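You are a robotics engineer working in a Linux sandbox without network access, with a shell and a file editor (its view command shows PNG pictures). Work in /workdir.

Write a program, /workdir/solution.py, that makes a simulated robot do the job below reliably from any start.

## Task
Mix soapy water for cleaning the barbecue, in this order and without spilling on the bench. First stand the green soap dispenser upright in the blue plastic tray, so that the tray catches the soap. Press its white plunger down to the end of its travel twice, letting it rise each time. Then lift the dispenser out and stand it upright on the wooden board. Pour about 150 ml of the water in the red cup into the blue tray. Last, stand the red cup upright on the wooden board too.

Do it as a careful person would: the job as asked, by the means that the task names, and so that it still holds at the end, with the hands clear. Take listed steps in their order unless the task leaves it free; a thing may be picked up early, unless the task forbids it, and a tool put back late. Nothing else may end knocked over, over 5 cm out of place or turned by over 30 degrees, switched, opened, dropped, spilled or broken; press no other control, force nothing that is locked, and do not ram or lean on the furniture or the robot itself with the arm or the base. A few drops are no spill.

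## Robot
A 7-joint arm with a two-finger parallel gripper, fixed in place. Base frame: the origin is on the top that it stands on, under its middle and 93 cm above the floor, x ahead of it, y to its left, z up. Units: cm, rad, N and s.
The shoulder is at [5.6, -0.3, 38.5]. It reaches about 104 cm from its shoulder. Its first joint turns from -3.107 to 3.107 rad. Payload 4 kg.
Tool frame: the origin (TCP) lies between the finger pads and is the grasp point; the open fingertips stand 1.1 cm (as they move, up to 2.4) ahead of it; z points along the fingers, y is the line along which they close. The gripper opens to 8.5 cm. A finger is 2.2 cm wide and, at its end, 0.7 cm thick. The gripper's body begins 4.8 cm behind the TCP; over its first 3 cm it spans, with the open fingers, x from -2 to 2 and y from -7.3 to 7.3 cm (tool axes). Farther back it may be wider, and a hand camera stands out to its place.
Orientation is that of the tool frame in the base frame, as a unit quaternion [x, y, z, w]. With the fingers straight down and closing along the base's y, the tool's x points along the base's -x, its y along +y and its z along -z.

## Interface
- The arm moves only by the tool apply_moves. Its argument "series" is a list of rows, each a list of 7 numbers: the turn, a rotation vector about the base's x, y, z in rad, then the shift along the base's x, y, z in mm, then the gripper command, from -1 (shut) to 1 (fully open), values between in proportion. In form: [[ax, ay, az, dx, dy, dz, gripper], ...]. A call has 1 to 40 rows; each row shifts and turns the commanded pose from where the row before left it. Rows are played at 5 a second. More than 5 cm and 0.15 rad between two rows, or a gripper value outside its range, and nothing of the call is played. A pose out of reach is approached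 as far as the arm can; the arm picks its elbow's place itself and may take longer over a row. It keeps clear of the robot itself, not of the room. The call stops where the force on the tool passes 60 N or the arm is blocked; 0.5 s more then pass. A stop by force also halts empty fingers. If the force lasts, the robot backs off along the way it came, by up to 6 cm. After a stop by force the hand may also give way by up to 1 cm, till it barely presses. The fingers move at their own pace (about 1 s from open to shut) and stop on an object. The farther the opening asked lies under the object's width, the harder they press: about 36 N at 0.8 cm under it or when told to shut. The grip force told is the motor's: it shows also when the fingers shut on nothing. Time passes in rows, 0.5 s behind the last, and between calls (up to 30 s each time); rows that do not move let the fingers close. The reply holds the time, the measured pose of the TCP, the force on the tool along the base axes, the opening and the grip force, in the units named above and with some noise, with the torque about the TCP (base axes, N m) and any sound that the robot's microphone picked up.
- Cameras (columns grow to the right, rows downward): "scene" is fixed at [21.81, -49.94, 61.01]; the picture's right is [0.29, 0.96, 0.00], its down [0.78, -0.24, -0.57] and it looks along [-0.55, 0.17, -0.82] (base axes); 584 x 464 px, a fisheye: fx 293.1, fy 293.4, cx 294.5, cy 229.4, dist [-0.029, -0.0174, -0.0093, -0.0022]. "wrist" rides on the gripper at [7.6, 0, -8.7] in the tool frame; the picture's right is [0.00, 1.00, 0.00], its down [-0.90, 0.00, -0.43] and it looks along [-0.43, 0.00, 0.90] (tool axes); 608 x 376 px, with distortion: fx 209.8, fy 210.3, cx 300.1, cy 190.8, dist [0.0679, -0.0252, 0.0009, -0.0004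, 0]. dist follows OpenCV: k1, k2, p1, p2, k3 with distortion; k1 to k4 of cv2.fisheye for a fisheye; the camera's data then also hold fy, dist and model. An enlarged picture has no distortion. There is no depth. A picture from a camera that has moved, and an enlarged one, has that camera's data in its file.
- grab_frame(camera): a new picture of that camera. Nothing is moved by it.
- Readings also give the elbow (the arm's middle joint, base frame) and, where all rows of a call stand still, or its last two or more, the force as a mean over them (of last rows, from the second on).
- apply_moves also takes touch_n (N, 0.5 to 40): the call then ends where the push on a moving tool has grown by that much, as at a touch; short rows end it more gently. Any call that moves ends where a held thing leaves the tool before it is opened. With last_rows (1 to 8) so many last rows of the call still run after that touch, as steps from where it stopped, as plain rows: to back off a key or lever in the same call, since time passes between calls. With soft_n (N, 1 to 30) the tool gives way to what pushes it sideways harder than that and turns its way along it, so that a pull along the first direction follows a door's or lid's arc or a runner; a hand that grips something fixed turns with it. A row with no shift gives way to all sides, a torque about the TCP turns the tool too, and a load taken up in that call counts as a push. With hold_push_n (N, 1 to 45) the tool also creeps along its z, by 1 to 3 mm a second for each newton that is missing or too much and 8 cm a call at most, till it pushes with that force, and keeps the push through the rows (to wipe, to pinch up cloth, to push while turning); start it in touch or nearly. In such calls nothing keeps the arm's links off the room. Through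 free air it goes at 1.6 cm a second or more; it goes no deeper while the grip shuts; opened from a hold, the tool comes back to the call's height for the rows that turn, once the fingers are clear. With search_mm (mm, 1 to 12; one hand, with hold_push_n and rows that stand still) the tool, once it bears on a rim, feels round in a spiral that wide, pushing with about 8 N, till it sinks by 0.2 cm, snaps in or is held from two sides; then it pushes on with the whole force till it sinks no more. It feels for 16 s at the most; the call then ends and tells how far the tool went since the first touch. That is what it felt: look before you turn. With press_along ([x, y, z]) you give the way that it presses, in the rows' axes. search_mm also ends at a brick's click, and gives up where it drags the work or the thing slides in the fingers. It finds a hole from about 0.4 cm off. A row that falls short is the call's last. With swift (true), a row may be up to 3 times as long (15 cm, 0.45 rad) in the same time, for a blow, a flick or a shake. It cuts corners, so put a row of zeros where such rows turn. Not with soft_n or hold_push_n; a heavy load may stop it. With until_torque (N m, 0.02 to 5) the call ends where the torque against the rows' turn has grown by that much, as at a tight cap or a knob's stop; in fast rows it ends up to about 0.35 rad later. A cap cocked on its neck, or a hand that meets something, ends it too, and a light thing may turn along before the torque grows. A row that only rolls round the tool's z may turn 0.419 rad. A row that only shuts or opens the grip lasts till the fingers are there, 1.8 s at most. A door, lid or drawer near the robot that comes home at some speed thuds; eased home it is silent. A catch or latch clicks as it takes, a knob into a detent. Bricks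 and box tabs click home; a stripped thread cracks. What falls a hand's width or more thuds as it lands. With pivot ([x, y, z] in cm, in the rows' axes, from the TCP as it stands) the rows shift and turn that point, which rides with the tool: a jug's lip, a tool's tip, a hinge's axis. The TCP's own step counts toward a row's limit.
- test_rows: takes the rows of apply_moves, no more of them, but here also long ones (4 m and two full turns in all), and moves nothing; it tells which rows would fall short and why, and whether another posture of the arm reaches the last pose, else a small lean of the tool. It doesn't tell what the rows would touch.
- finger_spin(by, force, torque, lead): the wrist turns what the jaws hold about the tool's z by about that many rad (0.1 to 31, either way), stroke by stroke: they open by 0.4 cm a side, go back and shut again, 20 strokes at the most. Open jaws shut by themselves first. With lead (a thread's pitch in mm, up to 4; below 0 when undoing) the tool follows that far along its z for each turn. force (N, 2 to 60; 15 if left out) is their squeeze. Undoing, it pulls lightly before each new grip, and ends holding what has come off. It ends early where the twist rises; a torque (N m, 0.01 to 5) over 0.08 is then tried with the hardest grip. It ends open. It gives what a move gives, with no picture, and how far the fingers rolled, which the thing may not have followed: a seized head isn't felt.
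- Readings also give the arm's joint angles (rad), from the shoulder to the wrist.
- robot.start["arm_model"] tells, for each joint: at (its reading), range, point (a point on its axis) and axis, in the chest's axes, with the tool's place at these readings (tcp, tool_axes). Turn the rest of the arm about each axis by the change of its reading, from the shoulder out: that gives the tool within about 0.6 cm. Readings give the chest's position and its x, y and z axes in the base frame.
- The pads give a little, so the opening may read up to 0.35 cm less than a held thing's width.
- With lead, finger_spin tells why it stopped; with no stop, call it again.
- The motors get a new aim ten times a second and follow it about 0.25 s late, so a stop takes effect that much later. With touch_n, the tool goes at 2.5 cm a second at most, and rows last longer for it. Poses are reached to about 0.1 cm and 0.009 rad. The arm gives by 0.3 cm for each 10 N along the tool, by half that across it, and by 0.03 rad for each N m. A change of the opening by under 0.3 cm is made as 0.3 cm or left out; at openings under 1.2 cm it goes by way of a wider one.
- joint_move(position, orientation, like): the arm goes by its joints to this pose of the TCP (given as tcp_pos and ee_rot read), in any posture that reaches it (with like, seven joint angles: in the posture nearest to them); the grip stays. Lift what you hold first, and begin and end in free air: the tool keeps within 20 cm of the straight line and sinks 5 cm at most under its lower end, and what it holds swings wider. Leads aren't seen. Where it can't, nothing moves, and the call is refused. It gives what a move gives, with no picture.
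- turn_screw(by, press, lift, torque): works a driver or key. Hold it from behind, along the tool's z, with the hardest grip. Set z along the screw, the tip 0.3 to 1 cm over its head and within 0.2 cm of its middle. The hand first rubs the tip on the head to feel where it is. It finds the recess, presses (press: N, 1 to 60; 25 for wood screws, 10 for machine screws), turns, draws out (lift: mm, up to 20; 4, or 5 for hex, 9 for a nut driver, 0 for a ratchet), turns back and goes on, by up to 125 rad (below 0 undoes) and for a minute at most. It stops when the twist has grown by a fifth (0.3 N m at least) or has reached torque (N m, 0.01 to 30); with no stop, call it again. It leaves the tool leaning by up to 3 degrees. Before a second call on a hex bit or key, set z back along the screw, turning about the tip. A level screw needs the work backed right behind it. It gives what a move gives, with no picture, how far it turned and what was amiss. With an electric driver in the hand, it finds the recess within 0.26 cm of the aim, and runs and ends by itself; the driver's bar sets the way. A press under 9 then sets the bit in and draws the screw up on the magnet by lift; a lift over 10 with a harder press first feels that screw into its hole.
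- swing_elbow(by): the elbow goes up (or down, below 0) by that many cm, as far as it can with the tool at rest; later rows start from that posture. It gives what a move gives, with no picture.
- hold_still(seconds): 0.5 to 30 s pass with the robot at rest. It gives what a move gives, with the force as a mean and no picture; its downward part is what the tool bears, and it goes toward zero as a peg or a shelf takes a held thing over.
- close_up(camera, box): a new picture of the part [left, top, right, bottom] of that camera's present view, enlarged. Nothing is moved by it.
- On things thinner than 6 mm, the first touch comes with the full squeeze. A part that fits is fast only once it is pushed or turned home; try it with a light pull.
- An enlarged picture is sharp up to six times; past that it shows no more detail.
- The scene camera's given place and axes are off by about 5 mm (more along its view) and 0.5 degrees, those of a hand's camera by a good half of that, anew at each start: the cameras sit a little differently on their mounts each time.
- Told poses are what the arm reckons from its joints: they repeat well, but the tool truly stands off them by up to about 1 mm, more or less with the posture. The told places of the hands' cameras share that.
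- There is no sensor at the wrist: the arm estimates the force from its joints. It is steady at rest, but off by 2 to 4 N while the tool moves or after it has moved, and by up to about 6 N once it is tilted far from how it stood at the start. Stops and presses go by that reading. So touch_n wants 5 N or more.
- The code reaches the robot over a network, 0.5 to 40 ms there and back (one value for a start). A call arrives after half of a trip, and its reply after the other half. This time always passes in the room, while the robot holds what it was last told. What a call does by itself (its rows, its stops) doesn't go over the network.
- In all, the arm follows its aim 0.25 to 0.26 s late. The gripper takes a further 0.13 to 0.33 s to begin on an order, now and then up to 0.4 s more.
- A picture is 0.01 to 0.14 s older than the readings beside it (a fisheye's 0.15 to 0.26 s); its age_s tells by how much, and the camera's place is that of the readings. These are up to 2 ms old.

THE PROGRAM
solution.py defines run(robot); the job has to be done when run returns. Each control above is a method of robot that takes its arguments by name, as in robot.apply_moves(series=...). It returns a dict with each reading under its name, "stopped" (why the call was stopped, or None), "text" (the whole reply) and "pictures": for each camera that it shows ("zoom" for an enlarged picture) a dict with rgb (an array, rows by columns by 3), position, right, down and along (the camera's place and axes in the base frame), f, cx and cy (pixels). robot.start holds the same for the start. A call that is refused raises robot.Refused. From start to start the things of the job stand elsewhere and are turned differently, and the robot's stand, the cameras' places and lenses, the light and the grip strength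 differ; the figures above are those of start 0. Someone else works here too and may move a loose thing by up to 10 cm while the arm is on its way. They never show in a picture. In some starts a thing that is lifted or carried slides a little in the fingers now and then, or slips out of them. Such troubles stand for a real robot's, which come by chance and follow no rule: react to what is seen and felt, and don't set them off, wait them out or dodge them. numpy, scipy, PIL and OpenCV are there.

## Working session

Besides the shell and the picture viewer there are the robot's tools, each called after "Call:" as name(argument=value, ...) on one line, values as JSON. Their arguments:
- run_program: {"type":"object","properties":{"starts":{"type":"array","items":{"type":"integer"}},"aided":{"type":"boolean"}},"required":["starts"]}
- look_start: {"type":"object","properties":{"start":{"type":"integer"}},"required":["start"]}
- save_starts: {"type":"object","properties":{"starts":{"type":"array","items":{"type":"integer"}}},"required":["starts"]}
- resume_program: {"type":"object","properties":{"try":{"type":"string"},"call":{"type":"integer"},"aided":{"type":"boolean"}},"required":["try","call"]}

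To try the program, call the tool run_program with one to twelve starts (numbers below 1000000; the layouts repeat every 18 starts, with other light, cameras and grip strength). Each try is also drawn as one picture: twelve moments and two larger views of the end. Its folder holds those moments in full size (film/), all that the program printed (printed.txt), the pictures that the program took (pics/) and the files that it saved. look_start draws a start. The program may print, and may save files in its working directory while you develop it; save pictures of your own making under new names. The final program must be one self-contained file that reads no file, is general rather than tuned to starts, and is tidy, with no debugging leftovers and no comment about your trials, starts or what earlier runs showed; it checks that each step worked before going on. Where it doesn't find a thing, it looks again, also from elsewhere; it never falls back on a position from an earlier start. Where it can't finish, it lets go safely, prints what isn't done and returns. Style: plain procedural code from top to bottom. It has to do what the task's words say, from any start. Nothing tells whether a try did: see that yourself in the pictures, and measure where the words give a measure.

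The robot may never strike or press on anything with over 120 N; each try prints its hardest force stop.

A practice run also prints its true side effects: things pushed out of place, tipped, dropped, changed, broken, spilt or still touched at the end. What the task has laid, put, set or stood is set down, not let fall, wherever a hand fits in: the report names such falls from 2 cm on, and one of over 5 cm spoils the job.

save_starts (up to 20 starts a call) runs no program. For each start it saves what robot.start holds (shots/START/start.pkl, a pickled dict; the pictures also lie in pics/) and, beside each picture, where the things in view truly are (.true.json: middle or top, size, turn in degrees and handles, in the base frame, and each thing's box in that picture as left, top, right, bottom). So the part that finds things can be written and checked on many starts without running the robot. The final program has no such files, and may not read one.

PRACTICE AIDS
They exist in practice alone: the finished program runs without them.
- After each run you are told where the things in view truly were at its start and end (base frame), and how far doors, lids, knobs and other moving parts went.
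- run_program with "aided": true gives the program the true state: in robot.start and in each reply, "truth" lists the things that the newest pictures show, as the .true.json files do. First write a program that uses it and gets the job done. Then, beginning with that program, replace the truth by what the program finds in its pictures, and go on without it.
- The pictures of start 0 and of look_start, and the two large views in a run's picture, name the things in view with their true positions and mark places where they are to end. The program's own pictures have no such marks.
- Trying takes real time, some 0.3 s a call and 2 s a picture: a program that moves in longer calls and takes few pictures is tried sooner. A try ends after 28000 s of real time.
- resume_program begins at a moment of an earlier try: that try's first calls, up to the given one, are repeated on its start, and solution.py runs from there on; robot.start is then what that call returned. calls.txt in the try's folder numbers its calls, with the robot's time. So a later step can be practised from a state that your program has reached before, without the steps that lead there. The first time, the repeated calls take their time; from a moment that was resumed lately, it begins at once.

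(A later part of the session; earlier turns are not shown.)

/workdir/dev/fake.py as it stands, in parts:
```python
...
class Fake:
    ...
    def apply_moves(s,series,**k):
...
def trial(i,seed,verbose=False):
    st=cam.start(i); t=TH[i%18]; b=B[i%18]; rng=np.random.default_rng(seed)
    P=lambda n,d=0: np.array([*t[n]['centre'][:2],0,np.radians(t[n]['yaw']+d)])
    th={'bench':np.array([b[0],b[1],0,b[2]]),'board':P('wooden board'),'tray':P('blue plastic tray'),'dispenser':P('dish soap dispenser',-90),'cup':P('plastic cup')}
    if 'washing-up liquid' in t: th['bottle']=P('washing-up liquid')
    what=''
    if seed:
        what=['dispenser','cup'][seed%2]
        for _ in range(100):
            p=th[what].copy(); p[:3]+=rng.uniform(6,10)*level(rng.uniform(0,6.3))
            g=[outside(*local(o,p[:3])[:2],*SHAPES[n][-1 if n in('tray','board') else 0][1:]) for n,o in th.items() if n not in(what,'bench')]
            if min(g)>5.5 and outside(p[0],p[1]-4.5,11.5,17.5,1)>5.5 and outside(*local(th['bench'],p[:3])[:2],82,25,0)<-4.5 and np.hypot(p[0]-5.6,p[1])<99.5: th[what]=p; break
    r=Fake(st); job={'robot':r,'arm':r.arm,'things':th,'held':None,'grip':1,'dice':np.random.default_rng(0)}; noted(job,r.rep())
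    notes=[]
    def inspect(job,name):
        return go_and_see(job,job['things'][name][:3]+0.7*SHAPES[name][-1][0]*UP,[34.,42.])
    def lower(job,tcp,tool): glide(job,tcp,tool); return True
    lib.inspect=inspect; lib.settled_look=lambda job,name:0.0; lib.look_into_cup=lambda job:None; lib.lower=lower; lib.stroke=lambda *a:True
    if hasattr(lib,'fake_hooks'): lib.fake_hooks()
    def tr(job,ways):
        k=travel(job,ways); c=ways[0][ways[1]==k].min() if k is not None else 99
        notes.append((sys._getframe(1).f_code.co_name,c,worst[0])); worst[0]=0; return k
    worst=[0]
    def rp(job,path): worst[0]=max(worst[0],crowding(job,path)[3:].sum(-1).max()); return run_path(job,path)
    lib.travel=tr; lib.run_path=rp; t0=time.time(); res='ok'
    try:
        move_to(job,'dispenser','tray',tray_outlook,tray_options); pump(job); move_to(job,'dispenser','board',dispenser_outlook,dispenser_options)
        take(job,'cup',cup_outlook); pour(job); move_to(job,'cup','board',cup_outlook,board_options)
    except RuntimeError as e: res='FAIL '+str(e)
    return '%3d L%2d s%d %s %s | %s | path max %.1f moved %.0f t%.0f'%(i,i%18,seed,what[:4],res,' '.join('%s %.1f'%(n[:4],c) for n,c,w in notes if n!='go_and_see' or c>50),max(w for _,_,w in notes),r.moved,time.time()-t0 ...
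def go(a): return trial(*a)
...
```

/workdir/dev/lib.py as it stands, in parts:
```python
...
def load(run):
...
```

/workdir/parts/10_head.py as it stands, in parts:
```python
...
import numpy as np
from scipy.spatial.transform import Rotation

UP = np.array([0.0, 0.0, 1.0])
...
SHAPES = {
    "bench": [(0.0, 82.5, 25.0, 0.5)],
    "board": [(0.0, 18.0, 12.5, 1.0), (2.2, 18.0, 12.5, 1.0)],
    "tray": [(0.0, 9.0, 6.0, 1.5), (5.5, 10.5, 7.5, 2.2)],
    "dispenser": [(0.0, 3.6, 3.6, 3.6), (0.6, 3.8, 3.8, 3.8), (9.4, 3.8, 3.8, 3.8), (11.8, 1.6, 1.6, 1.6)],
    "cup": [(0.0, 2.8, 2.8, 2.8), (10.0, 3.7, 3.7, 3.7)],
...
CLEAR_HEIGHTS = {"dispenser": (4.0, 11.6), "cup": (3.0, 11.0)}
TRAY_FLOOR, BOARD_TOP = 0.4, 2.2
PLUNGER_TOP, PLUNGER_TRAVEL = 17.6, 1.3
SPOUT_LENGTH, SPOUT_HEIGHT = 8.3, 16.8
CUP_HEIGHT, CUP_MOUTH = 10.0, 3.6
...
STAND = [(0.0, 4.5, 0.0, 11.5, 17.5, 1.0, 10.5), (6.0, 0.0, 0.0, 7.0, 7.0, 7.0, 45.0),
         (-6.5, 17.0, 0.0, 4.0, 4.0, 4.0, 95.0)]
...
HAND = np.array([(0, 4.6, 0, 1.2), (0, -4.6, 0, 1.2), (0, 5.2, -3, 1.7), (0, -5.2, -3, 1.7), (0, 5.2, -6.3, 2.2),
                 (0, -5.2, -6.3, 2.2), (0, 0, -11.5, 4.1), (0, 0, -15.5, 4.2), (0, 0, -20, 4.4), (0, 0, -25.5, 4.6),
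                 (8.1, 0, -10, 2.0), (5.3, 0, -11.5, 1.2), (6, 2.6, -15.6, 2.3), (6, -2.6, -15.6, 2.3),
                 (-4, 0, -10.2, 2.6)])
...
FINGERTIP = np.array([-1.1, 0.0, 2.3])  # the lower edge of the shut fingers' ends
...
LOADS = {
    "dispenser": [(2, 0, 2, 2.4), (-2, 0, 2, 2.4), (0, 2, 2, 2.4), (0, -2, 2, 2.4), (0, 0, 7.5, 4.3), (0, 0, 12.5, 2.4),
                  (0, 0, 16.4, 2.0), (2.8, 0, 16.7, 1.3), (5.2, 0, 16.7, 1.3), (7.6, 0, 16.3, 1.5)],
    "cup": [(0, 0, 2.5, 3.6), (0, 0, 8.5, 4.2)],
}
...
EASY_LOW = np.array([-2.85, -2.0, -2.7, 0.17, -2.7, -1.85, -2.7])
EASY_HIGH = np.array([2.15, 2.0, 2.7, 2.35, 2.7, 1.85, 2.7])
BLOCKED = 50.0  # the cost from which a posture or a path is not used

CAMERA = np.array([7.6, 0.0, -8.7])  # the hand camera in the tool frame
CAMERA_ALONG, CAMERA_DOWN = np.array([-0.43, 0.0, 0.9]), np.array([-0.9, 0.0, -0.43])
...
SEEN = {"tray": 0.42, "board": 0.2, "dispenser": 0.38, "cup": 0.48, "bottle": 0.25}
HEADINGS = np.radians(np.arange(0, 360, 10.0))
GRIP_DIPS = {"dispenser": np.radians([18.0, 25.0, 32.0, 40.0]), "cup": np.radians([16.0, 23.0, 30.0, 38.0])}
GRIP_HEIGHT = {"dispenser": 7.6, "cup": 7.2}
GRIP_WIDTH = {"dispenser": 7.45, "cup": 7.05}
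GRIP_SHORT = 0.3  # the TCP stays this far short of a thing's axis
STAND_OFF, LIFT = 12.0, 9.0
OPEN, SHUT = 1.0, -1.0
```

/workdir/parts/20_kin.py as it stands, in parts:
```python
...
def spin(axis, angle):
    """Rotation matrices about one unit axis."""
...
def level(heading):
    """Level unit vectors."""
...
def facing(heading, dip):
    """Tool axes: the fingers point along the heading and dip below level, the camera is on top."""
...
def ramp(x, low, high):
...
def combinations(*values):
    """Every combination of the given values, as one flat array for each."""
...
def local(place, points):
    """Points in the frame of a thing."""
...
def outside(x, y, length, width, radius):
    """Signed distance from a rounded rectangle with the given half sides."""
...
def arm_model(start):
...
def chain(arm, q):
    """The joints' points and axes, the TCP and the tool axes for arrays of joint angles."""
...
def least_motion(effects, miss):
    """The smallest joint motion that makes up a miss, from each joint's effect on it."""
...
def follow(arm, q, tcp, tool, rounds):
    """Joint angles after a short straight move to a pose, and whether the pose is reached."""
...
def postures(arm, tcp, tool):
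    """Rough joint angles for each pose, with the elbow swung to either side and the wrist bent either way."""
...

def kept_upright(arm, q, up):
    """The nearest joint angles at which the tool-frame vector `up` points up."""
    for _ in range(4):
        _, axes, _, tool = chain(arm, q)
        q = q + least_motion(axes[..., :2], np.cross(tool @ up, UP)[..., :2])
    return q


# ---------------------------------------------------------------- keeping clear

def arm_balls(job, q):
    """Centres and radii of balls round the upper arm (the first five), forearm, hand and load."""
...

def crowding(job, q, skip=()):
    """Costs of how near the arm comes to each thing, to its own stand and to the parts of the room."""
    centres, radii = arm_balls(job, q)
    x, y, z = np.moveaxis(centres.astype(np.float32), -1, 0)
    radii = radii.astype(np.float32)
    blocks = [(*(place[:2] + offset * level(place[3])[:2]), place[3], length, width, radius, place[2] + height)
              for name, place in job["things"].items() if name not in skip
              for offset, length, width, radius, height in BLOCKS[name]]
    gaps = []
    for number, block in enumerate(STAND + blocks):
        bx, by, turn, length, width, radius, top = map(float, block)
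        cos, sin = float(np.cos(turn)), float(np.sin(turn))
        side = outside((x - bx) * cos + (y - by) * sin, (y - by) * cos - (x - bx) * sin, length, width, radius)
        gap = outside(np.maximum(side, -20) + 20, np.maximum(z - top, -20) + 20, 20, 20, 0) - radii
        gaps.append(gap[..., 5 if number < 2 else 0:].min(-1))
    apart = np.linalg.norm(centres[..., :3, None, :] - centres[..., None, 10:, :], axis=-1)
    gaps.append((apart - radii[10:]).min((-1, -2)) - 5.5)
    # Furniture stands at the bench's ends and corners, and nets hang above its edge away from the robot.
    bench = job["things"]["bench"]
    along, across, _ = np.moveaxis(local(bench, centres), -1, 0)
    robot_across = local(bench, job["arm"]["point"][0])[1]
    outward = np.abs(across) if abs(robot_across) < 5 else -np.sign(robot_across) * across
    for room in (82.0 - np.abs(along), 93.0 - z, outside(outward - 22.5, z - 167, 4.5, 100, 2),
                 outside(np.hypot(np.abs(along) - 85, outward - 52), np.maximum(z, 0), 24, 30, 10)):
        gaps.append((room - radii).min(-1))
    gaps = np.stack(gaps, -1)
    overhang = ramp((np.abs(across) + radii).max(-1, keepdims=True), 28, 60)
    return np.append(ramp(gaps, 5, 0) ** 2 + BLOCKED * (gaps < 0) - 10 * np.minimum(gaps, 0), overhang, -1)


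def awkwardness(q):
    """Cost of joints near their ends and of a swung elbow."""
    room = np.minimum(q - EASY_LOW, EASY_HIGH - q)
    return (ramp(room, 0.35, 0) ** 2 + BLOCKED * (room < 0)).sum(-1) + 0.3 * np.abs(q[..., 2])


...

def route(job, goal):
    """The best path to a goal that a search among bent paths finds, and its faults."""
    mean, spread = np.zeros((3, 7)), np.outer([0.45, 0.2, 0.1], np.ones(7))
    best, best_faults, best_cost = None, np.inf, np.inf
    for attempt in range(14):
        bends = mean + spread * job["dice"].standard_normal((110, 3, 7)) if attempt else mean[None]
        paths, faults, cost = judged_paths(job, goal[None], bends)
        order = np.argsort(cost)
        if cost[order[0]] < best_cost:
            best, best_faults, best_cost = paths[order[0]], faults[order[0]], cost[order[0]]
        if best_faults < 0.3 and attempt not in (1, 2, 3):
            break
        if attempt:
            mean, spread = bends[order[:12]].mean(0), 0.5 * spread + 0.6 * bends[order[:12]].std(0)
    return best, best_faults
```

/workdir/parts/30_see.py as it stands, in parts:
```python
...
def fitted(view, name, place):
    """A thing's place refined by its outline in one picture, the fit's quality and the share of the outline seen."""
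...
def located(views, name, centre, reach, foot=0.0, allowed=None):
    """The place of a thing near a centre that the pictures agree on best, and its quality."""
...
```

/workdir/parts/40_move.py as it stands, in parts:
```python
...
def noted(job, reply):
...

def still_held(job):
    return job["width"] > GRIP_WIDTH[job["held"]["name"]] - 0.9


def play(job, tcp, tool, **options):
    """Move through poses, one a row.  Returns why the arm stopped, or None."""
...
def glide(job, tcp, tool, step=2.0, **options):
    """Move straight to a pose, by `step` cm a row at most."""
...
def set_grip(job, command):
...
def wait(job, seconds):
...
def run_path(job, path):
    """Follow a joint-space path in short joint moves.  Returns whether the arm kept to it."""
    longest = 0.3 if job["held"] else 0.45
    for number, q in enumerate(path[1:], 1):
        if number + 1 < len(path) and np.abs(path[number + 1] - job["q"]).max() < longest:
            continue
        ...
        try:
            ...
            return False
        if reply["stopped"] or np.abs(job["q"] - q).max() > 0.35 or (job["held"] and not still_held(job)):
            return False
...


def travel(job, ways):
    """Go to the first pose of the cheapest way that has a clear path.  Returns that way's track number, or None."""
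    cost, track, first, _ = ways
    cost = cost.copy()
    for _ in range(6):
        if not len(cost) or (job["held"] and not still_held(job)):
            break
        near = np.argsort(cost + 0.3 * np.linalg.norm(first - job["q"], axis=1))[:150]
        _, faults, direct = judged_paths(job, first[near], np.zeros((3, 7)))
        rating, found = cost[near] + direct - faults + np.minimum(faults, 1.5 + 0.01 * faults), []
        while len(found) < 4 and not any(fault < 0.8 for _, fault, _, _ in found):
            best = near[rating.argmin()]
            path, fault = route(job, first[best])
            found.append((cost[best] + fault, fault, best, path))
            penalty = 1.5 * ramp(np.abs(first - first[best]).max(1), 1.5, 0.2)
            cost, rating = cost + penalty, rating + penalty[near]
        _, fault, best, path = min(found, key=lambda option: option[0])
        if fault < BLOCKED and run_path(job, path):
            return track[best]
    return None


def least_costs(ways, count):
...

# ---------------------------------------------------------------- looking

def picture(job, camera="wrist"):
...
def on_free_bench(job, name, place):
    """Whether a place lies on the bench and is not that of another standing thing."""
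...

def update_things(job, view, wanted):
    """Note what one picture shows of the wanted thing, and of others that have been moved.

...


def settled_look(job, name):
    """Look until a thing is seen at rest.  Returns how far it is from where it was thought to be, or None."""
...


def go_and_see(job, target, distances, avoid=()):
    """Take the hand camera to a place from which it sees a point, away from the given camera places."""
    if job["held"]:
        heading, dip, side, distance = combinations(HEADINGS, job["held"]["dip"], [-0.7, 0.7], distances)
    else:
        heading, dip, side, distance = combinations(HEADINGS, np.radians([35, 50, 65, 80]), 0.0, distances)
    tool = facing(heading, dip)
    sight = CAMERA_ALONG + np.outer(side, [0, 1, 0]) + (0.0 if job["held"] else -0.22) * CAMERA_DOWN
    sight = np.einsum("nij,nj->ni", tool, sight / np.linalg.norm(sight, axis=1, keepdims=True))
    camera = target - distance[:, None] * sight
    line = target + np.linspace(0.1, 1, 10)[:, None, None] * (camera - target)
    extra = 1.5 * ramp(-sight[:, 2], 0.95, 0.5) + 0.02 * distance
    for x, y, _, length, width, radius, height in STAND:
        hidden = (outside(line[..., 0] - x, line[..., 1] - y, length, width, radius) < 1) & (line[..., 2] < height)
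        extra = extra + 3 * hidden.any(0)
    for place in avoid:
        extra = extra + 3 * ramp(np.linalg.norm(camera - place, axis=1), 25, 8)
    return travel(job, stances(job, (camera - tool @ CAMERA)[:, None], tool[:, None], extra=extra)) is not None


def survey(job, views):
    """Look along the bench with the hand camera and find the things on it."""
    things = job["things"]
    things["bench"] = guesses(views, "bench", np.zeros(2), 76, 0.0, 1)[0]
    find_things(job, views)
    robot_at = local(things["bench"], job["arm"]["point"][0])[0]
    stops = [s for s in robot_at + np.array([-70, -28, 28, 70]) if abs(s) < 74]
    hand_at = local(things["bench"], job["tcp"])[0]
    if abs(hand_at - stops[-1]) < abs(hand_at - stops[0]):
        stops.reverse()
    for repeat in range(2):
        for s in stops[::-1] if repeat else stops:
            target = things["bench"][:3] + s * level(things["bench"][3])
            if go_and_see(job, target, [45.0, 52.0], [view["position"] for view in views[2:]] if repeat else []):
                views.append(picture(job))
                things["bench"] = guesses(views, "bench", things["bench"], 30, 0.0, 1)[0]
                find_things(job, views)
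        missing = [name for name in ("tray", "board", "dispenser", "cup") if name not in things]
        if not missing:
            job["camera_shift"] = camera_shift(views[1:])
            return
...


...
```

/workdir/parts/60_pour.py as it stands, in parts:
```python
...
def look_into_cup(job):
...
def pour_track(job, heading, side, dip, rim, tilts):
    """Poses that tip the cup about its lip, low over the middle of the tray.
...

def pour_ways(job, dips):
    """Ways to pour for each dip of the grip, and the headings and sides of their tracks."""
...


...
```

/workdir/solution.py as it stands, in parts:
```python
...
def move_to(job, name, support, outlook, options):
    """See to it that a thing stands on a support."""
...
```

```bash
cd /workdir/dev && cat > tq.py <<'E'
from lib import *
def torque(arm,q,load):
    pts,ax,tcp,tool=chain(arm,q); sh,el,wr=pts[...,1,:],pts[...,3,:],pts[...,5,:]
    M=[(1.16,sh+.24*(el-sh)),(1.16,sh+.78*(el-sh)),(.93,el+.38*(wr-el)),(.68,el+.86*(wr-el)),(.68,wr+.2*(tcp-wr)),(.5,wr+.42*(tcp-wr)),(1.0,wr+.72*(tcp-wr)),(load/9.81,tcp)]
    return sum(m*9.81*(np.cross(p-sh,-UP)*ax[...,1,:]).sum(-1) for m,p in M)/100
if __name__=='__main__':
  for run in sys.argv[1:]:
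    L=load(run); arm=arm_model(L)
    for n,name,k,r in L['log']:
        if 'tcp_pos' not in r: continue
        w=5.5 if 7.3<r['width']<7.7 else 2.5 if 6.5<r['width']<7.3 else 0
        t=torque(arm,np.array(r['joint angles']),w)
        if abs(t)>31: print(run,n,name,'tau %.2f'%t,'load',w,'z',r['tcp_pos'][2],'aim %.2f'%k['position'][2] if name=='joint_move' else '',(r['stopped'] or '')[:45])
E
python tq.py 016_start30 016_start19
```

```text
016_start30 50 apply_moves tau 35.89 load 5.5 z 7.54  
016_start30 51 apply_moves tau 35.65 load 5.5 z 7.8  stopped in row 6: the arm was blocked; the co
016_start30 69 apply_moves tau 35.57 load 5.5 z 7.7  
016_start30 70 apply_moves tau 35.36 load 5.5 z 8.08  stopped in row 6: the arm was blocked; the co
016_start30 88 apply_moves tau 35.15 load 5.5 z 7.63  
016_start30 89 apply_moves tau 35.07 load 5.5 z 10.5  
016_start30 90 apply_moves tau 34.87 load 5.5 z 16.68  
016_start30 91 joint_move tau 33.26 load 5.5 z 15.34 aim 15.39 
016_start30 92 joint_move tau 31.44 load 5.5 z 13.76 aim 13.75 
016_start19 174 joint_move tau 33.34 load 5.5 z 22.87 aim 22.92 
016_start19 175 joint_move tau 35.49 load 5.5 z 22.16 aim 22.11 
016_start19 176 joint_move tau 36.55 load 5.5 z 14.65 aim 18.80 
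016_start19 177 apply_moves tau 36.62 load 5.5 z 10.52  stopped in row 5: the arm was blocked; the co
016_start19 178 apply_moves tau 36.76 load 5.5 z 10.29  stopped in row 5: the force on the tool chang
016_start19 179 apply_moves tau 31.59 load 0 z 10.32  
```

```bash
cd /workdir && python - <<'E'
p='parts/10_head.py'; s=open(p).read()
s=s.replace("STAND_OFF, LIFT = 12.0, 9.0\n","""STAND_OFF = 12.0
# For each support: the height at which things stand on it, and how far they are lifted to clear it.
SUPPORTS = {"tray": (0.4, 8.5), "board": (2.2, 4.5), "bench": (0.0, 6.0)}
""")
s=s.replace("TRAY_FLOOR, BOARD_TOP = 0.4, 2.2\n","")
s=s.replace("BLOCKED = 50.0","""WEIGHTS = {None: 0.0, "dispenser": 5.5, "cup": 2.8}
MOST_TORQUE = 34.3  # N m that the shoulder lifts
BLOCKED = 50.0""")
open(p,'w').write(s)

p='parts/20_kin.py'; s=open(p).read()
old=s[s.index("def kept_upright"):s.index("# ---------------------------------------------------------------- keeping clear")]
new='''def kept_upright(arm, q, up, height):
    """The nearest joint angles at which the tool-frame vector `up` points up and the TCP is at a height."""
    for _ in range(5):
        points, axes, tcp, tool = chain(arm, q)
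        effects = np.append(axes[..., :2], np.cross(axes, tcp[..., None, :] - points)[..., 2:] / 50, -1)
        miss = np.append(np.cross(tool @ up, UP)[..., :2], (height - tcp[..., 2:]) / 50, -1)
        q = q + np.clip(least_motion(effects, miss), -0.5, 0.5)
    return q


def shoulder_torque(arm, q, name):
    """The torque on the shoulder from the weight of the arm and of a thing in the hand."""
    points, axes, tcp, _ = chain(arm, q)
    masses = ((18.2, points[..., 3, :]), (20.1, points[..., 5, :]), (10.5 + WEIGHTS[name], tcp))
    levers = sum(weight * (place - points[..., 1, :]) for weight, place in masses)
    return np.abs(np.cross(levers, axes[..., 1, :])[..., 2]) / 100


'''
s=s.replace(old,new)
s=s.replace('''def crowding(job, q, skip=()):
    """Costs of how near the arm comes to each thing, to its own stand and to the parts of the room."""
    centres, radii = arm_balls(job, q)
''','''def crowding(job, q, handled=None):
    """Costs of how near the arm comes to each thing but the handled one, to its own stand and to the room."""
    centres, radii = arm_balls(dict(job, held=None) if handled else job, q)
''').replace("if name not in skip","if name != handled")
old=s[s.index("def awkwardness"):s.index("def route(")]
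new='''def strain(job, q, name):
    """Cost of bearing a thing so far out that the shoulder can hardly lift it."""
    over = shoulder_torque(job["arm"], q, name) - MOST_TORQUE
    return ramp(over, -3, 0) ** 2 + 8 * np.maximum(over, 0)


def awkwardness(q):
    """Cost of joints near their ends and of a swung elbow."""
    room = np.minimum(q - EASY_LOW, EASY_HIGH - q)
    return (ramp(room, 0.35, 0) ** 2 + BLOCKED * (room < 0)).sum(-1) + 0.3 * np.abs(q[..., 2])


def sorted_ways(ways, count):
    order = np.argsort(ways["cost"])[:min(count, np.sum(ways["cost"] < BLOCKED))]
    return {key: values[order] for key, values in ways.items()}


def stances(job, tcp, tool, extra, handled=None, **labels):
    """Ways to run tracks of poses (track, step, ...) by straight moves, the cheapest first.

    Each way has its cost, its joint angles at the first pose, and its track's poses and labels.
    """
    tool = np.broadcast_to(tool, tcp.shape[:2] + (3, 3))
    borne = job["held"]["name"] if job["held"] else handled
    rough = postures(job["arm"], tcp[:, 0], tool[:, 0])
    usable = ((rough > EASY_LOW - 0.15) & (rough < EASY_HIGH + 0.15)).all(-1) & (extra < BLOCKED)[:, None]
    track, kind = np.nonzero(usable)
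    first = q = rough[track, kind]
    cost = np.zeros(len(q))
    for step in range(tcp.shape[1]):
        before = q
        q, reached = follow(job["arm"], q, tcp[track, step], tool[track, step], 4 if step == 0 else 3)
        first, jump = (q, 0.0) if step == 0 else (first, np.abs(q - before).max(-1))
        cost = np.maximum(cost, awkwardness(q) + crowding(job, q, handled).sum(-1) + strain(job, q, borne)
                          + 2 * ramp(jump, 0.3, 0.6))
        keep = reached & (cost < BLOCKED) & (jump < 0.6)
        track, first, q, cost = track[keep], first[keep], q[keep], cost[keep]
    ways = {key: values[track] for key, values in dict(labels, tcp=tcp, tool=tool).items()}
    return sorted_ways(dict(ways, cost=cost + extra[track], q=first), 4000)


def chained(ways, later):
    """Ways made dearer by the cheapest later way with the same grip, and by the joints' motion to it."""
    ways = sorted_ways(ways, 1200)
    onward = later["cost"] + 0.6 * cdist(ways["q"], later["q"])
    for key in {"dip", "turn"} & set(ways) & set(later):
        onward += BLOCKED * (ways[key][:, None] != later[key])
    return sorted_ways(dict(ways, cost=ways["cost"] + onward.min(1, initial=BLOCKED)), 1200)


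def unsafe_to_carry(job, tcp):
    """Cost of holding a thing high, or elsewhere than over the free bench."""
    edge = outside(*np.moveaxis(local(job["things"]["bench"], tcp), -1, 0)[:2], *SHAPES["bench"][0][1:])
    plate = outside(tcp[..., 0] - STAND[0][0], tcp[..., 1] - STAND[0][1], *STAND[0][3:6])
    return 3 * ramp(edge, -7, 3) ** 2 + 2 * ramp(plate, 7, 0) ** 2 + 4 * ramp(tcp[..., 2], 14, 34)


def judged_paths(job, goals, bends):
    """Joint-space paths from the present posture to goals, their faults and their costs.

    `bends` holds waves for the seven joints and for the height of a load, which stays upright.
    """
    arm, held, steps = job["arm"], job["held"], np.linspace(0, 1, 33)[:, None]
    waves = np.sin(np.pi * steps * [1, 2, 3]) @ bends
    paths = job["q"] + steps * (goals[:, None] - job["q"]) + waves[..., :7]
    if held:
        rise = chain(arm, goals)[2][:, None, 2:] - job["tcp"][2]
        paths = kept_upright(arm, paths, held["up"], job["tcp"][2] + steps * rise + 12 * waves[..., 7:])
    paths[:, 0], paths[:, -1] = job["q"], goals
    near = np.append(crowding(job, paths), strain(job, paths, held and held["name"])[..., None], -1)
    if held:
        _, _, tcp, tool = chain(arm, paths)
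        leaning = BLOCKED * ramp(np.linalg.norm(tool @ held["up"] - UP, axis=-1), 0.06, 0.12)
        near = np.append(near, np.stack([unsafe_to_carry(job, tcp), leaning], -1), -1)
    # Nearness that the path begins or ends with is no fault of the path, as long as it fades.
    near = np.maximum(near - near[:, :1] * ramp(steps, 0.5, 0.1) - near[:, -1:] * ramp(steps, 0.5, 0.9), 0).sum(-1)
    beyond = np.maximum(arm["range"][:, 0] + 0.04 - paths, paths - arm["range"][:, 1] + 0.04)[:, 2:]
    hops = np.linalg.norm(np.diff(paths, axis=1), axis=-1)
    faults = near.max(1) + 4 * near.mean(1) + (BLOCKED * (beyond > 0) + 50 * np.maximum(beyond, 0)).max((1, 2))
    faults += BLOCKED * ramp(hops.max(1), 0.4, 0.6)
    return paths, faults, faults + (0.6 if held else 0.3) * hops.sum(1)


'''
s=s.replace(old,new)
s=s.replace("np.zeros((3, 7)), np.outer([0.45, 0.2, 0.1], np.ones(7))","np.zeros((3, 8)), np.outer([0.45, 0.2, 0.1], np.ones(8))").replace("(110, 3, 7)","(110, 3, 8)")
open(p,'w').write(s)
p='parts/10_head.py'; s=open(p).read()
s=s.replace("from scipy.spatial.transform","from scipy.spatial.distance import cdist\nfrom scipy.spatial.transform"); open(p,'w').write(s)

p='parts/40_move.py'; s=open(p).read()
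s=s.replace('''def still_held(job):
    return job["width"] > GRIP_WIDTH[job["held"]["name"]] - 0.9
''','''def slipped_out(job):
    return job["held"] is not None and job["width"] < GRIP_WIDTH[job["held"]["name"]] - 0.9
''').replace('(job["held"] and not still_held(job))','slipped_out(job)')
old=s[s.index("def travel("):s.index("# ---------------------------------------------------------------- looking")]
new='''def travel(job, ways):
    """Go to the first pose of the cheapest way that has a clear path.  Returns that way, or None."""
    cost, first = ways["cost"], ways["q"]
    for _ in range(6):
        if not len(cost) or slipped_out(job):
            break
        near = np.argsort(cost + (0.6 if job["held"] else 0.3) * np.linalg.norm(first - job["q"], axis=1))[:150]
        _, faults, direct = judged_paths(job, first[near], np.zeros((3, 8)))
        rating, found = cost[near] + direct - faults + np.minimum(faults, 1.5 + 0.01 * faults), []
        while len(found) < 4 and not any(fault < 1.0 for _, fault, _, _ in found):
            best = near[rating.argmin()]
            path, fault = route(job, first[best])
            found.append((ways["cost"][best] + fault, fault, best, path))
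            penalty = 1.5 * ramp(np.abs(first - first[best]).max(1), 1.5, 0.2)
            cost, rating = cost + penalty, rating + penalty[near]
        _, fault, best, path = min(found, key=lambda option: option[0])
        if fault < BLOCKED and run_path(job, path):
            return {key: values[best] for key, values in ways.items()}
    return None


'''
s=s.replace(old,new)
old=s[s.index("def update_things"):s.index("def settled_look")]
new='''def support_at(job, place):
    """What a thing at this place stands on."""
    for name in ("tray", "board"):
        if outside(*local(job["things"][name], place[:3])[:2], *SHAPES[name][0][1:]) < 0:
            return name
    return "bench"


def update_things(job, view, wanted):
    """Note what one picture shows of the wanted thing, and of others that have clearly been moved.

    Returns how far the wanted thing is from its last known place, or None if it is not seen.
    """
    shift = None
    for name, old in job["things"].items():
        if name == "bench" or np.linalg.norm(view["position"] - old[:3]) > 90:
            continue
        place, quality, share = fitted(view, name, old)
        if quality < SEEN[name] + 0.15:
            other, other_quality = located([view], name, old, 13, old[2], lambda p: on_free_bench(job, name, p))
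            if other_quality > max(quality + 0.08, SEEN[name] + 0.05):
                place, quality, share = fitted(view, name, other)
        if name in GRIP_WIDTH and place[2] != SUPPORTS[support_at(job, place)][0]:
            place = np.array([*place[:2], SUPPORTS[support_at(job, place)][0], place[3]])
            place, quality, share = fitted(view, name, place)
        moved = np.linalg.norm(place[:2] - old[:2])
        if name == wanted and quality >= SEEN[name] and share > 0.35:
            job["things"][name], shift = place, moved
        elif moved > 3 and quality >= 0.55 and share > 0.5:
            job["things"][name] = place
        if name == "dispenser":
            job["things"][name][3] = old[3]
    return shift


'''
s=s.replace(old,new)
old=s[s.index("def go_and_see"):s.index("def survey")]
new='''def go_and_see(job, target, distances, avoid=()):
    """Take the hand camera to a place from which it sees a point, away from the given camera places."""
    heading, dip, distance = combinations(HEADINGS, np.radians([35, 50, 65, 80]), distances)
    tool = facing(heading, dip)
    sight = tool @ (CAMERA_ALONG - 0.22 * CAMERA_DOWN)
    camera = target - distance[:, None] * sight
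    line = target + np.linspace(0.1, 1, 10)[:, None, None] * (camera - target)
    extra = 1.5 * ramp(-sight[:, 2], 0.95, 0.5) + 0.02 * distance
    for x, y, _, length, width, radius, height in STAND:
        hidden = (outside(line[..., 0] - x, line[..., 1] - y, length, width, radius) < 1) & (line[..., 2] < height)
        extra = extra + 3 * hidden.any(0)
    for place in avoid:
        extra = extra + 3 * ramp(np.linalg.norm(camera - place, axis=1), 25, 8)
    return travel(job, stances(job, (camera - tool @ CAMERA)[:, None], tool[:, None], extra)) is not None


def glimpse(job, name, later):
    """On the way to later poses, stop where the camera sees a thing past the load, and look at it."""
    tried = []
    for _ in range(3):
        heading, bearing, distance = combinations(HEADINGS, [-1.2, -0.9, 0.9, 1.2], [19.0, 25.0, 32.0])
        tcp = job["things"][name][:3] + 16.0 * UP - distance[:, None] * level(heading + bearing)
        extra = unsafe_to_carry(job, tcp) + 0.03 * distance
        for place in tried:
            extra = extra + 3 * ramp(np.linalg.norm(tcp - place, axis=1), 15, 5)
        tool = facing(heading, job["held"]["dip"])
        if travel(job, chained(stances(job, tcp[:, None], tool[:, None], extra), later)) is None:
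            return False
        if settled_look(job, name) is not None:
            return True
        tried.append(job["tcp"])
    return False


def moved_meanwhile(job, name):
    """Whether the scene camera shows a thing away from its known place."""
    before = job["things"][name]
    update_things(job, picture(job, "scene"), None)
    return job["things"][name] is not before


'''
s=s.replace(old,new); open(p,'w').write(s)
E
cat > parts/50_task.py <<'E'


# ---------------------------------------------------------------- ways to take and to set down

def grip_track(name, foot, heading, dip, support):
    """Poses from the stand-off in to the grip on a standing thing, and from there straight up."""
    tool = facing(heading, dip)[..., None, :, :]
    grip = foot + GRIP_HEIGHT[name] * UP - GRIP_SHORT * level(heading)
    back, up = np.array([[1, 0.6, 0.3, 0, 0], [0, 0, 0, 0, 1]])[..., None]
    return grip[..., None, :] - STAND_OFF * back * tool[..., 2] + SUPPORTS[support][1] * up * UP, tool


def spout_cost(turn, dip):
    """Cost of how near the hand comes to the plunger and the spout, turned that far from the hand's heading."""
    tcp, tool = grip_track("dispenser", np.zeros(3), -turn, dip, "bench")
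    hand = tcp[:, 3, None] + HAND[:, :3] @ tool[:, 0].swapaxes(-1, -2)
    top = np.array(LOADS["dispenser"])[6:]
    gap = (np.linalg.norm(hand[:, :, None] - top[:, :3], axis=-1) - HAND[:, 3:] - top[:, 3]).min((1, 2))
    return 1.5 * ramp(gap, 2.5, 0) ** 2 + BLOCKED * (gap < 0)


def taking_ways(job, name):
    place = job["things"][name]
    dip, heading = combinations(GRIP_DIPS[name], HEADINGS)
    turn = place[3] - heading
    extra = spout_cost(turn, dip) if name == "dispenser" else 0 * dip
    tcp, tool = grip_track(name, place[:3], heading, dip, support_at(job, place))
    return stances(job, tcp, tool, extra, name, dip=dip, turn=turn, heading=heading)


def tray_ways(job, name, dips, turns):
    """Ways to stand the dispenser in the tray, its spout over the tray's longer part, for each grip."""
    tray = job["things"]["tray"]
    dip, turn, axis, askew = combinations(np.unique(dips), np.unique(turns), tray[3] + np.array([0, np.pi]),
                                          np.radians([-40, -28, -14, 0, 14, 28, 40]))
    foot = tray[:3] - 3.2 * level(axis) - 1.2 * np.sin(askew)[:, None] * level(axis + np.pi / 2)
    tcp, tool = grip_track(name, foot + SUPPORTS["tray"][0] * UP, axis + askew - turn, dip, "tray")
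    return stances(job, tcp[:, ::-1], tool, 4 * askew ** 2, name, dip=dip, turn=turn)


def board_ways(job, name, dips, turns=None):
    """Ways to stand a thing well within the board, where it lies on the bench, and apart from the other thing."""
    things = job["things"]
    dip, x, y, heading = combinations(np.unique(dips), [-11.0, -5.5, 0.0, 5.5, 11.0], [-5.5, 0.0, 5.5],
                                      HEADINGS[::1 if np.size(dips) == 1 else 2])
    foot = things["board"][:3] + np.column_stack([x, y, 0 * x + SUPPORTS["board"][0]]) @ spin(UP, things["board"][3]).T
    edge = outside(*local(things["bench"], foot)[:, :2].T, *SHAPES["bench"][0][1:])
    extra = 0.3 * (x / 11) ** 2 + 0.4 * (y / 5.5) ** 2 + 2 * ramp(edge, -9, -3) + BLOCKED * (edge > -3)
    if name == "cup" and "dispenser" in things:
        room = outside(*(local(things["dispenser"], foot)[:, :2] - [2, 0]).T, 6, 4, 4)
        extra = extra + ramp(room, 12, 6) + BLOCKED * (room < 6)
    elif name == "dispenser" and job["held"]:
        extra = extra + hindrance(job, foot, heading + job["held"]["turn"])
    tcp, tool = grip_track(name, foot, heading, dip, "board")
    return stances(job, tcp[:, ::-1], tool, extra, name, dip=dip)


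def hindrance(job, foot, turn):
    """The cost of standing the cup on the board later, with the dispenser at each of these places."""
    cup = sorted_ways(board_ways(dict(job, held=None), "cup", GRIP_DIPS["cup"][:2]), 1500)
    cost = 0.0
    for point in (foot, foot + 0.7 * SPOUT_LENGTH * level(turn)):
        for back in (0, 8, 16, 24):
            room = cdist(point[:, :2], (cup["tcp"][:, 1] - back * cup["tool"][:, 1, :, 2])[:, :2])
            cost = np.maximum(cost, ramp(room, 18, 13) + 10 * ramp(room, 13, 8))
    return (cup["cost"] + cost).min(1, initial=BLOCKED / 2)


# ---------------------------------------------------------------- taking and setting down

def let_go(job, distance=STAND_OFF):
    """Open the fingers, note where the held thing is left and draw back from it."""
    held, job["held"] = job["held"], None
    if held:
        heading = np.arctan2(job["tool"][1, 2], job["tool"][0, 2])
        place = np.append(job["tcp"] + job["tool"] @ held["foot"], heading + held["turn"])
        place[2] = SUPPORTS[support_at(job, place)][0]
        job["things"][held["name"]] = place
    set_grip(job, OPEN)
    glide(job, job["tcp"] - distance * job["tool"][:, 2], job["tool"], 1.5)


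def close_in(job, name, way):
    """From the stand-off, look at a thing, close in on it and grip it.  Returns whether it is in the fingers."""
    for step in (1, 3):
        moved = settled_look(job, name)
        if moved is None or moved > 1.8:
            return False
        tcp, tool = grip_track(name, job["things"][name][:3], way["heading"], way["dip"], "bench")
        if glide(job, tcp[step], tool[0], 0.5, touch_n=6):
            return False
    set_grip(job, 2 * (GRIP_WIDTH[name] - 1.5) / 8.5 - 1)
    return abs(job["width"] - GRIP_WIDTH[name]) < 0.6


def take(job, name, next_ways):
    """Pick a thing up, with a grip that suits the ways that come next.  Returns whether it is held."""
    if not inspect(job, name):
        raise RuntimeError(f"did not see the {name} standing")
    ways = taking_ways(job, name)
    way = travel(job, chained(ways, next_ways(job, name, ways["dip"], ways["turn"])))
    if way is None:
        raise RuntimeError(f"found no way to the {name}")
    if not close_in(job, name, way):
        let_go(job, (job["tcp"] - way["tcp"][0]) @ job["tool"][:, 2])
        return False
    place, balls = job["things"].pop(name), np.array(LOADS[name])
    foot = (place[:3] - job["tcp"]) @ job["tool"]
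    balls[:, :3] = foot + balls[:, :3] @ spin(UP, place[3]).T @ job["tool"]
    job["held"] = {"name": name, "dip": way["dip"], "turn": way["turn"], "up": UP @ job["tool"], "foot": foot,
                   "balls": balls}
    if name == "cup":
        look_into_cup(job)
    # At the end of its reach the arm has to draw a thing nearer before it can lift it.
    nearer = 3 * max(shoulder_torque(job["arm"], job["q"], name) - MOST_TORQUE, 0)
    clear = job["tcp"] + SUPPORTS[support_at(job, place)][1] * UP - nearer * level(way["heading"])
    if nearer:
        glide(job, job["tcp"] + UP - nearer * level(way["heading"]), way["tool"][0], 0.6)
    if not slipped_out(job):
        glide(job, clear, way["tool"][0], 1.0)
    if slipped_out(job) or job["tcp"][2] < clear[2] - 1.5:
        let_go(job)
    return job["held"] is not None


def lower(job, tcp, tool):
    """Lower the held thing till it stands, with the tool at about the given place.  Returns whether it does."""
    if glide(job, tcp + 3.0 * UP, tool, 0.5, touch_n=8) and job["tcp"][2] > tcp[2] + 3.2:
        return False
    for _ in range(5):
        before = job["tcp"][2]
        if not glide(job, tcp - 1.0 * UP, tool, 0.25, touch_n=6) or slipped_out(job):
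            return False
        if job["tcp"][2] < tcp[2] + 0.3 or before - job["tcp"][2] < 0.3:
            return True
    return False


def carry(job, support, next_ways):
    """Carry the held thing to the start of a way at a support, which is looked at just before.

    Returns that way, or None if the thing has slipped out of the fingers.
    """
    held = job["held"]
    for _ in range(4):
        seen = glimpse(job, support, next_ways(job, held["name"], held["dip"], held["turn"]))
        way = travel(job, next_ways(job, held["name"], held["dip"], held["turn"])) if seen else None
        if slipped_out(job):
            let_go(job, 8.0)
            return None
        if way is None:
            break
        if not moved_meanwhile(job, support):
            return way
    raise RuntimeError(f"could not bring the {held['name']} to the {support}")


def stands_on(job, name, support):
    """Whether a thing is seen upright and well within its support; in the tray, with its spout over it too."""
    if (settled_look(job, name) is None and not inspect(job, name)) or not inspect(job, support):
        raise RuntimeError(f"did not see the {name} standing on the {support}")
    place, under = job["things"][name], job["things"][support]
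    margins = [(place[:3], 3.0)] + [(place[:3] + SPOUT_LENGTH * level(place[3]), 0.7)] * (support == "tray")
    return all(outside(*local(under, point)[:2], *SHAPES[support][0][1:]) < -margin for point, margin in margins)


def stand(job, name, support):
    """See to it that a thing stands on the board or in the tray."""
    next_ways = tray_ways if support == "tray" else board_ways
    for _ in range(8):
        way = carry(job, support, next_ways) if job["held"] or take(job, name, next_ways) else None
        if way is None:
            continue
        if lower(job, way["tcp"][1], way["tool"][1]) or slipped_out(job):
            let_go(job)
            if stands_on(job, name, support):
                return
        else:
            glide(job, way["tcp"][0], way["tool"][0], 1.0)
    raise RuntimeError(f"could not stand the {name} on the {support}")


# ---------------------------------------------------------------- pumping

def press_track(job, heading, dip, heights):
    """Poses that hold the lower edge of the shut fingertips at heights over the middle of the plunger."""
    tool = facing(heading, dip)[..., None, :, :]
    top = job["things"]["dispenser"][:3] + PLUNGER_TOP * UP
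    return top + np.outer(heights, UP) - tool @ FINGERTIP, tool


def stroke(job, way):
    """Press the plunger till it sinks no more, then let it rise.  Returns whether it went its whole travel."""
    (above, top, pressed), (tool,) = press_track(job, way["heading"], way["dip"], [3.0, 0.0, -PLUNGER_TRAVEL])
    glide(job, above, tool, 1.0)
    wait(job, 0.5)
    rest, at_end = job["force"][2], False
    if not glide(job, pressed, tool, 0.3):
        for _ in range(14):
            before = job["tcp"][2]
            noted(job, job["robot"].apply_moves(series=[[0, 0, 0, 0, 0, dz, job["grip"]] for dz in (-2, 0, 0)]))
            push, depth = job["force"][2] - rest, top[2] - job["tcp"][2]
            at_end = push > 16 and before - job["tcp"][2] < 0.06 and abs(depth - PLUNGER_TRAVEL) < 0.6
            if at_end or push > 30 or depth > PLUNGER_TRAVEL + 0.8:
                break
    glide(job, above, tool, 0.5)
    wait(job, 2.0)
    return at_end


def pump(job):
    """Press the plunger down to the end of its travel twice."""
    strokes = 0
    for _ in range(4):
        heading, dip = combinations(HEADINGS, np.radians([55.0, 70.0, 85.0]))
        tcp, tool = press_track(job, heading, dip, [12.0, 6.0, 0.0, -2.0])
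        way = travel(job, stances(job, tcp, tool, ramp(dip, 1.5, 0.9), "dispenser", heading=heading, dip=dip))
        if way is None:
            break
        moved = settled_look(job, "dispenser")
        if moved is None or moved > 1.8:
            if not inspect(job, "dispenser") or not stands_on(job, "dispenser", "tray"):
                stand(job, "dispenser", "tray")
            continue
        set_grip(job, SHUT)
        while strokes < 2 and stroke(job, way):
            strokes += 1
        glide(job, way["tcp"][0], way["tool"][0])
        set_grip(job, OPEN)
        if strokes == 2:
            return
    raise RuntimeError(f"pressed the plunger {strokes} of 2 times")
E
python - <<'E'
p='/workdir/parts/60_pour.py'; s=open(p).read()
old=s[s.index("def pour_ways"):]
new='''def pouring_ways(job, name, dips, turns=None):
    """Ways to pour into the tray and to go on to the board, for each dip of the grip."""
    dip, heading, side = combinations(np.unique(dips), HEADINGS, np.radians([-90, -45, 0, 45, 90]))
    rim = np.array([GRIP_SHORT, 0, CUP_HEIGHT - GRIP_HEIGHT[name]]) @ facing(0.0, dip)
    tcp, tool = pour_track(job, heading, side, dip, rim, np.linspace(0, 1.4, 8))
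    crosswise = np.abs(np.sin(heading + side - job["things"]["tray"][3]))
    ways = stances(job, tcp, tool, 0.4 * crosswise, name, dip=dip, heading=heading, side=side)
    return chained(ways, board_ways(job, name, dips))


def pour(job):
    for _ in range(8):
        way = carry(job, "tray", pouring_ways) if job["held"] or take(job, "cup", pouring_ways) else None
        if way is None:
            continue
        held = job["held"]
        look_into_cup(job)
        rim = held["foot"] + CUP_HEIGHT * held["up"]
        tcp, tool = pour_track(job, way["heading"], way["side"], held["dip"], rim, np.linspace(0, np.radians(65), 30))
        play(job, tcp, tool)
        wait(job, 3.0)
        play(job, tcp[::-2], tool[::-2])
        glide(job, tcp[0], tool[0])
        wait(job, 1.0)
        look_into_cup(job)
        return
'''
s=s.replace(old,new); open(p,'w').write(s)
p='/workdir/parts/90_run.py'; s=open(p).read()
s=s[:s.index("    move_to(job")]+'''    stand(job, "dispenser", "tray")
    pump(job)
    stand(job, "dispenser", "board")
    pour(job)
    stand(job, "cup", "board")
'''
open(p,'w').write(s)
p='/workdir/dev/fake.py'; s=open(p).read()
s=s.replace("k=travel(job,ways); c=ways[0][ways[1]==k].min() if k is not None else 99","k=travel(job,ways); c=k['cost'] if k is not None else 99")
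s=s.replace("lib.stroke=lambda *a:True","lib.stroke=lambda *a:True; lib.moved_meanwhile=lambda *a:False")
s=s.replace("""    def rp(job,path): worst[0]=max(worst[0],crowding(job,path)[3:].sum(-1).max()); return run_path(job,path)""",
"""    car=[0,0,-99,0]
    def rp(job,path):
        worst[0]=max(worst[0],crowding(job,path)[3:].sum(-1).max())
        if job['held']:
            T=chain(job['arm'],path)[2]; car[0]+=np.abs(np.diff(path,axis=0)).max(1).sum(); car[1]=max(car[1],T[:,2].max()-7.5)
            car[2]=max(car[2],outside(*local(job['things']['bench'],T)[:,:2].T,82.5,25,.5).max()); car[3]+=np.linalg.norm(np.diff(T,axis=0),axis=1).sum()
        return run_path(job,path)""")
a=s.index("        move_to(job,'dispenser','tray'"); b=s.index("    except RuntimeError")
s=s[:a]+"        stand(job,'dispenser','tray'); pump(job); stand(job,'dispenser','board'); pour(job); stand(job,'cup','board')\n"+s[b:]
s=s.replace("moved %.0f t%.0f'","moved %.0f carry rad %.1f high %.0f edge %.0f cm %.0f t%.0f'").replace("r.moved,time","r.moved,*car,time").replace("if n!='go_and_see' or c>50","if n not in('go_and_see','glimpse') or c>50")
open(p,'w').write(s)
E
cd dev; export OMP_NUM_THREADS=1 OPENBLAS_NUM_THREADS=1; python fake.py "[(i,0) for i in range(18,36)]"
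```

```text
 18 L 0 s0  ok | take 5.2 carr 2.1 pump 1.7 take 1.8 carr 1.0 take 3.8 carr 2.0 carr 0.4 | path max 92.2 moved 35 carry rad 15.7 high 9 edge -4 cm 520 t28
 19 L 1 s0  ok | take 2.0 carr 0.8 pump 0.8 take 2.0 carr 1.9 take 3.2 carr 2.4 carr 0.8 | path max 0.9 moved 18 carry rad 8.3 high 9 edge -6 cm 298 t19
 20 L 2 s0  ok | take 3.5 carr 1.3 pump 0.0 take 2.1 carr 3.4 take 5.5 carr 2.8 carr 2.0 | path max 0.6 moved 16 carry rad 7.7 high 9 edge -5 cm 273 t13
 21 L 3 s0  ok | take 2.4 carr 1.1 pump 0.0 take 2.8 carr 2.4 take 4.0 carr 3.0 carr 1.1 | path max 1.1 moved 25 carry rad 11.5 high 10 edge -6 cm 416 t11
 22 L 4 s0  ok | take 2.8 carr 0.9 pump 0.8 take 2.4 carr 1.2 take 3.5 carr 2.3 carr 0.9 | path max 0.8 moved 17 carry rad 7.3 high 9 edge -4 cm 238 t13
 23 L 5 s0  ok | take 1.4 carr 0.8 pump 0.4 take 1.7 carr 1.0 take 3.2 carr 2.5 carr 0.5 | path max 1.0 moved 24 carry rad 12.3 high 9 edge -4 cm 364 t17
 24 L 6 s0  ok | take 2.6 carr 1.0 pump 0.5 take 2.0 carr 0.7 take 3.1 carr 2.1 carr 0.6 | path max 1.0 moved 19 carry rad 9.2 high 9 edge -4 cm 375 t12
 25 L 7 s0  ok | take 4.7 carr 1.3 pump 2.8 take 2.3 carr 1.4 take 4.3 carr 3.0 carr 1.3 | path max 1.2 moved 27 carry rad 14.9 high 9 edge -6 cm 420 t20
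 26 L 8 s0  ok | take 1.9 carr 0.9 pump 0.9 take 1.7 carr 1.3 take 3.6 carr 3.0 carr 1.0 | path max 0.6 moved 16 carry rad 7.7 high 9 edge -6 cm 205 t13
 27 L 9 s0  ok | take 3.4 carr 1.4 pump 1.0 take 3.3 carr 1.6 take 4.6 carr 3.5 carr 1.3 | path max 78.7 moved 36 carry rad 15.1 high 11 edge -4 cm 373 t22
 28 L10 s0  ok | take 2.1 carr 0.6 pump 0.7 take 1.5 carr 0.7 take 2.5 carr 1.8 carr 0.4 | path max 0.9 moved 18 carry rad 8.9 high 10 edge -8 cm 354 t13
 29 L11 s0  ok | take 2.4 carr 0.6 pump 0.1 take 2.1 carr 1.4 take 2.7 carr 2.0 carr 0.7 | path max 0.7 moved 20 carry rad 7.4 high 10 edge -5 cm 256 t11
 30 L12 s0  ok | take 3.4 carr 1.0 pump 1.2 take 2.3 carr 1.7 take 5.8 carr 2.3 carr 1.1 | path max 69.7 moved 32 carry rad 15.5 high 9 edge -8 cm 452 t13
 31 L13 s0  ok | take 2.3 carr 1.0 pump 0.7 take 1.9 carr 1.6 take 3.5 carr 2.2 carr 0.8 | path max 89.5 moved 21 carry rad 10.3 high 10 edge -3 cm 431 t12
 32 L14 s0  ok | take 3.4 carr 1.0 pump 1.9 take 2.3 carr 1.2 take 4.4 carr 2.9 carr 0.5 | path max 1.5 moved 21 carry rad 9.9 high 9 edge -4 cm 278 t14
 33 L15 s0  ok | take 3.5 carr 0.6 pump 0.9 take 1.9 carr 1.0 take 2.6 carr 1.7 carr 0.2 | path max 0.9 moved 23 carry rad 14.9 high 9 edge -6 cm 423 t12
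 34 L16 s0  ok | take 3.6 carr 0.6 pump 0.4 take 2.6 carr 4.2 take 3.9 carr 2.9 carr 1.7 | path max 0.8 moved 24 carry rad 10.7 high 9 edge -6 cm 291 t15
 35 L17 s0  ok | take 2.1 carr 1.2 pump 0.5 take 2.2 carr 1.9 take 4.1 carr 2.4 carr 1.0 | path max 0.8 moved 29 carry rad 14.0 high 9 edge -4 cm 342 t11
```

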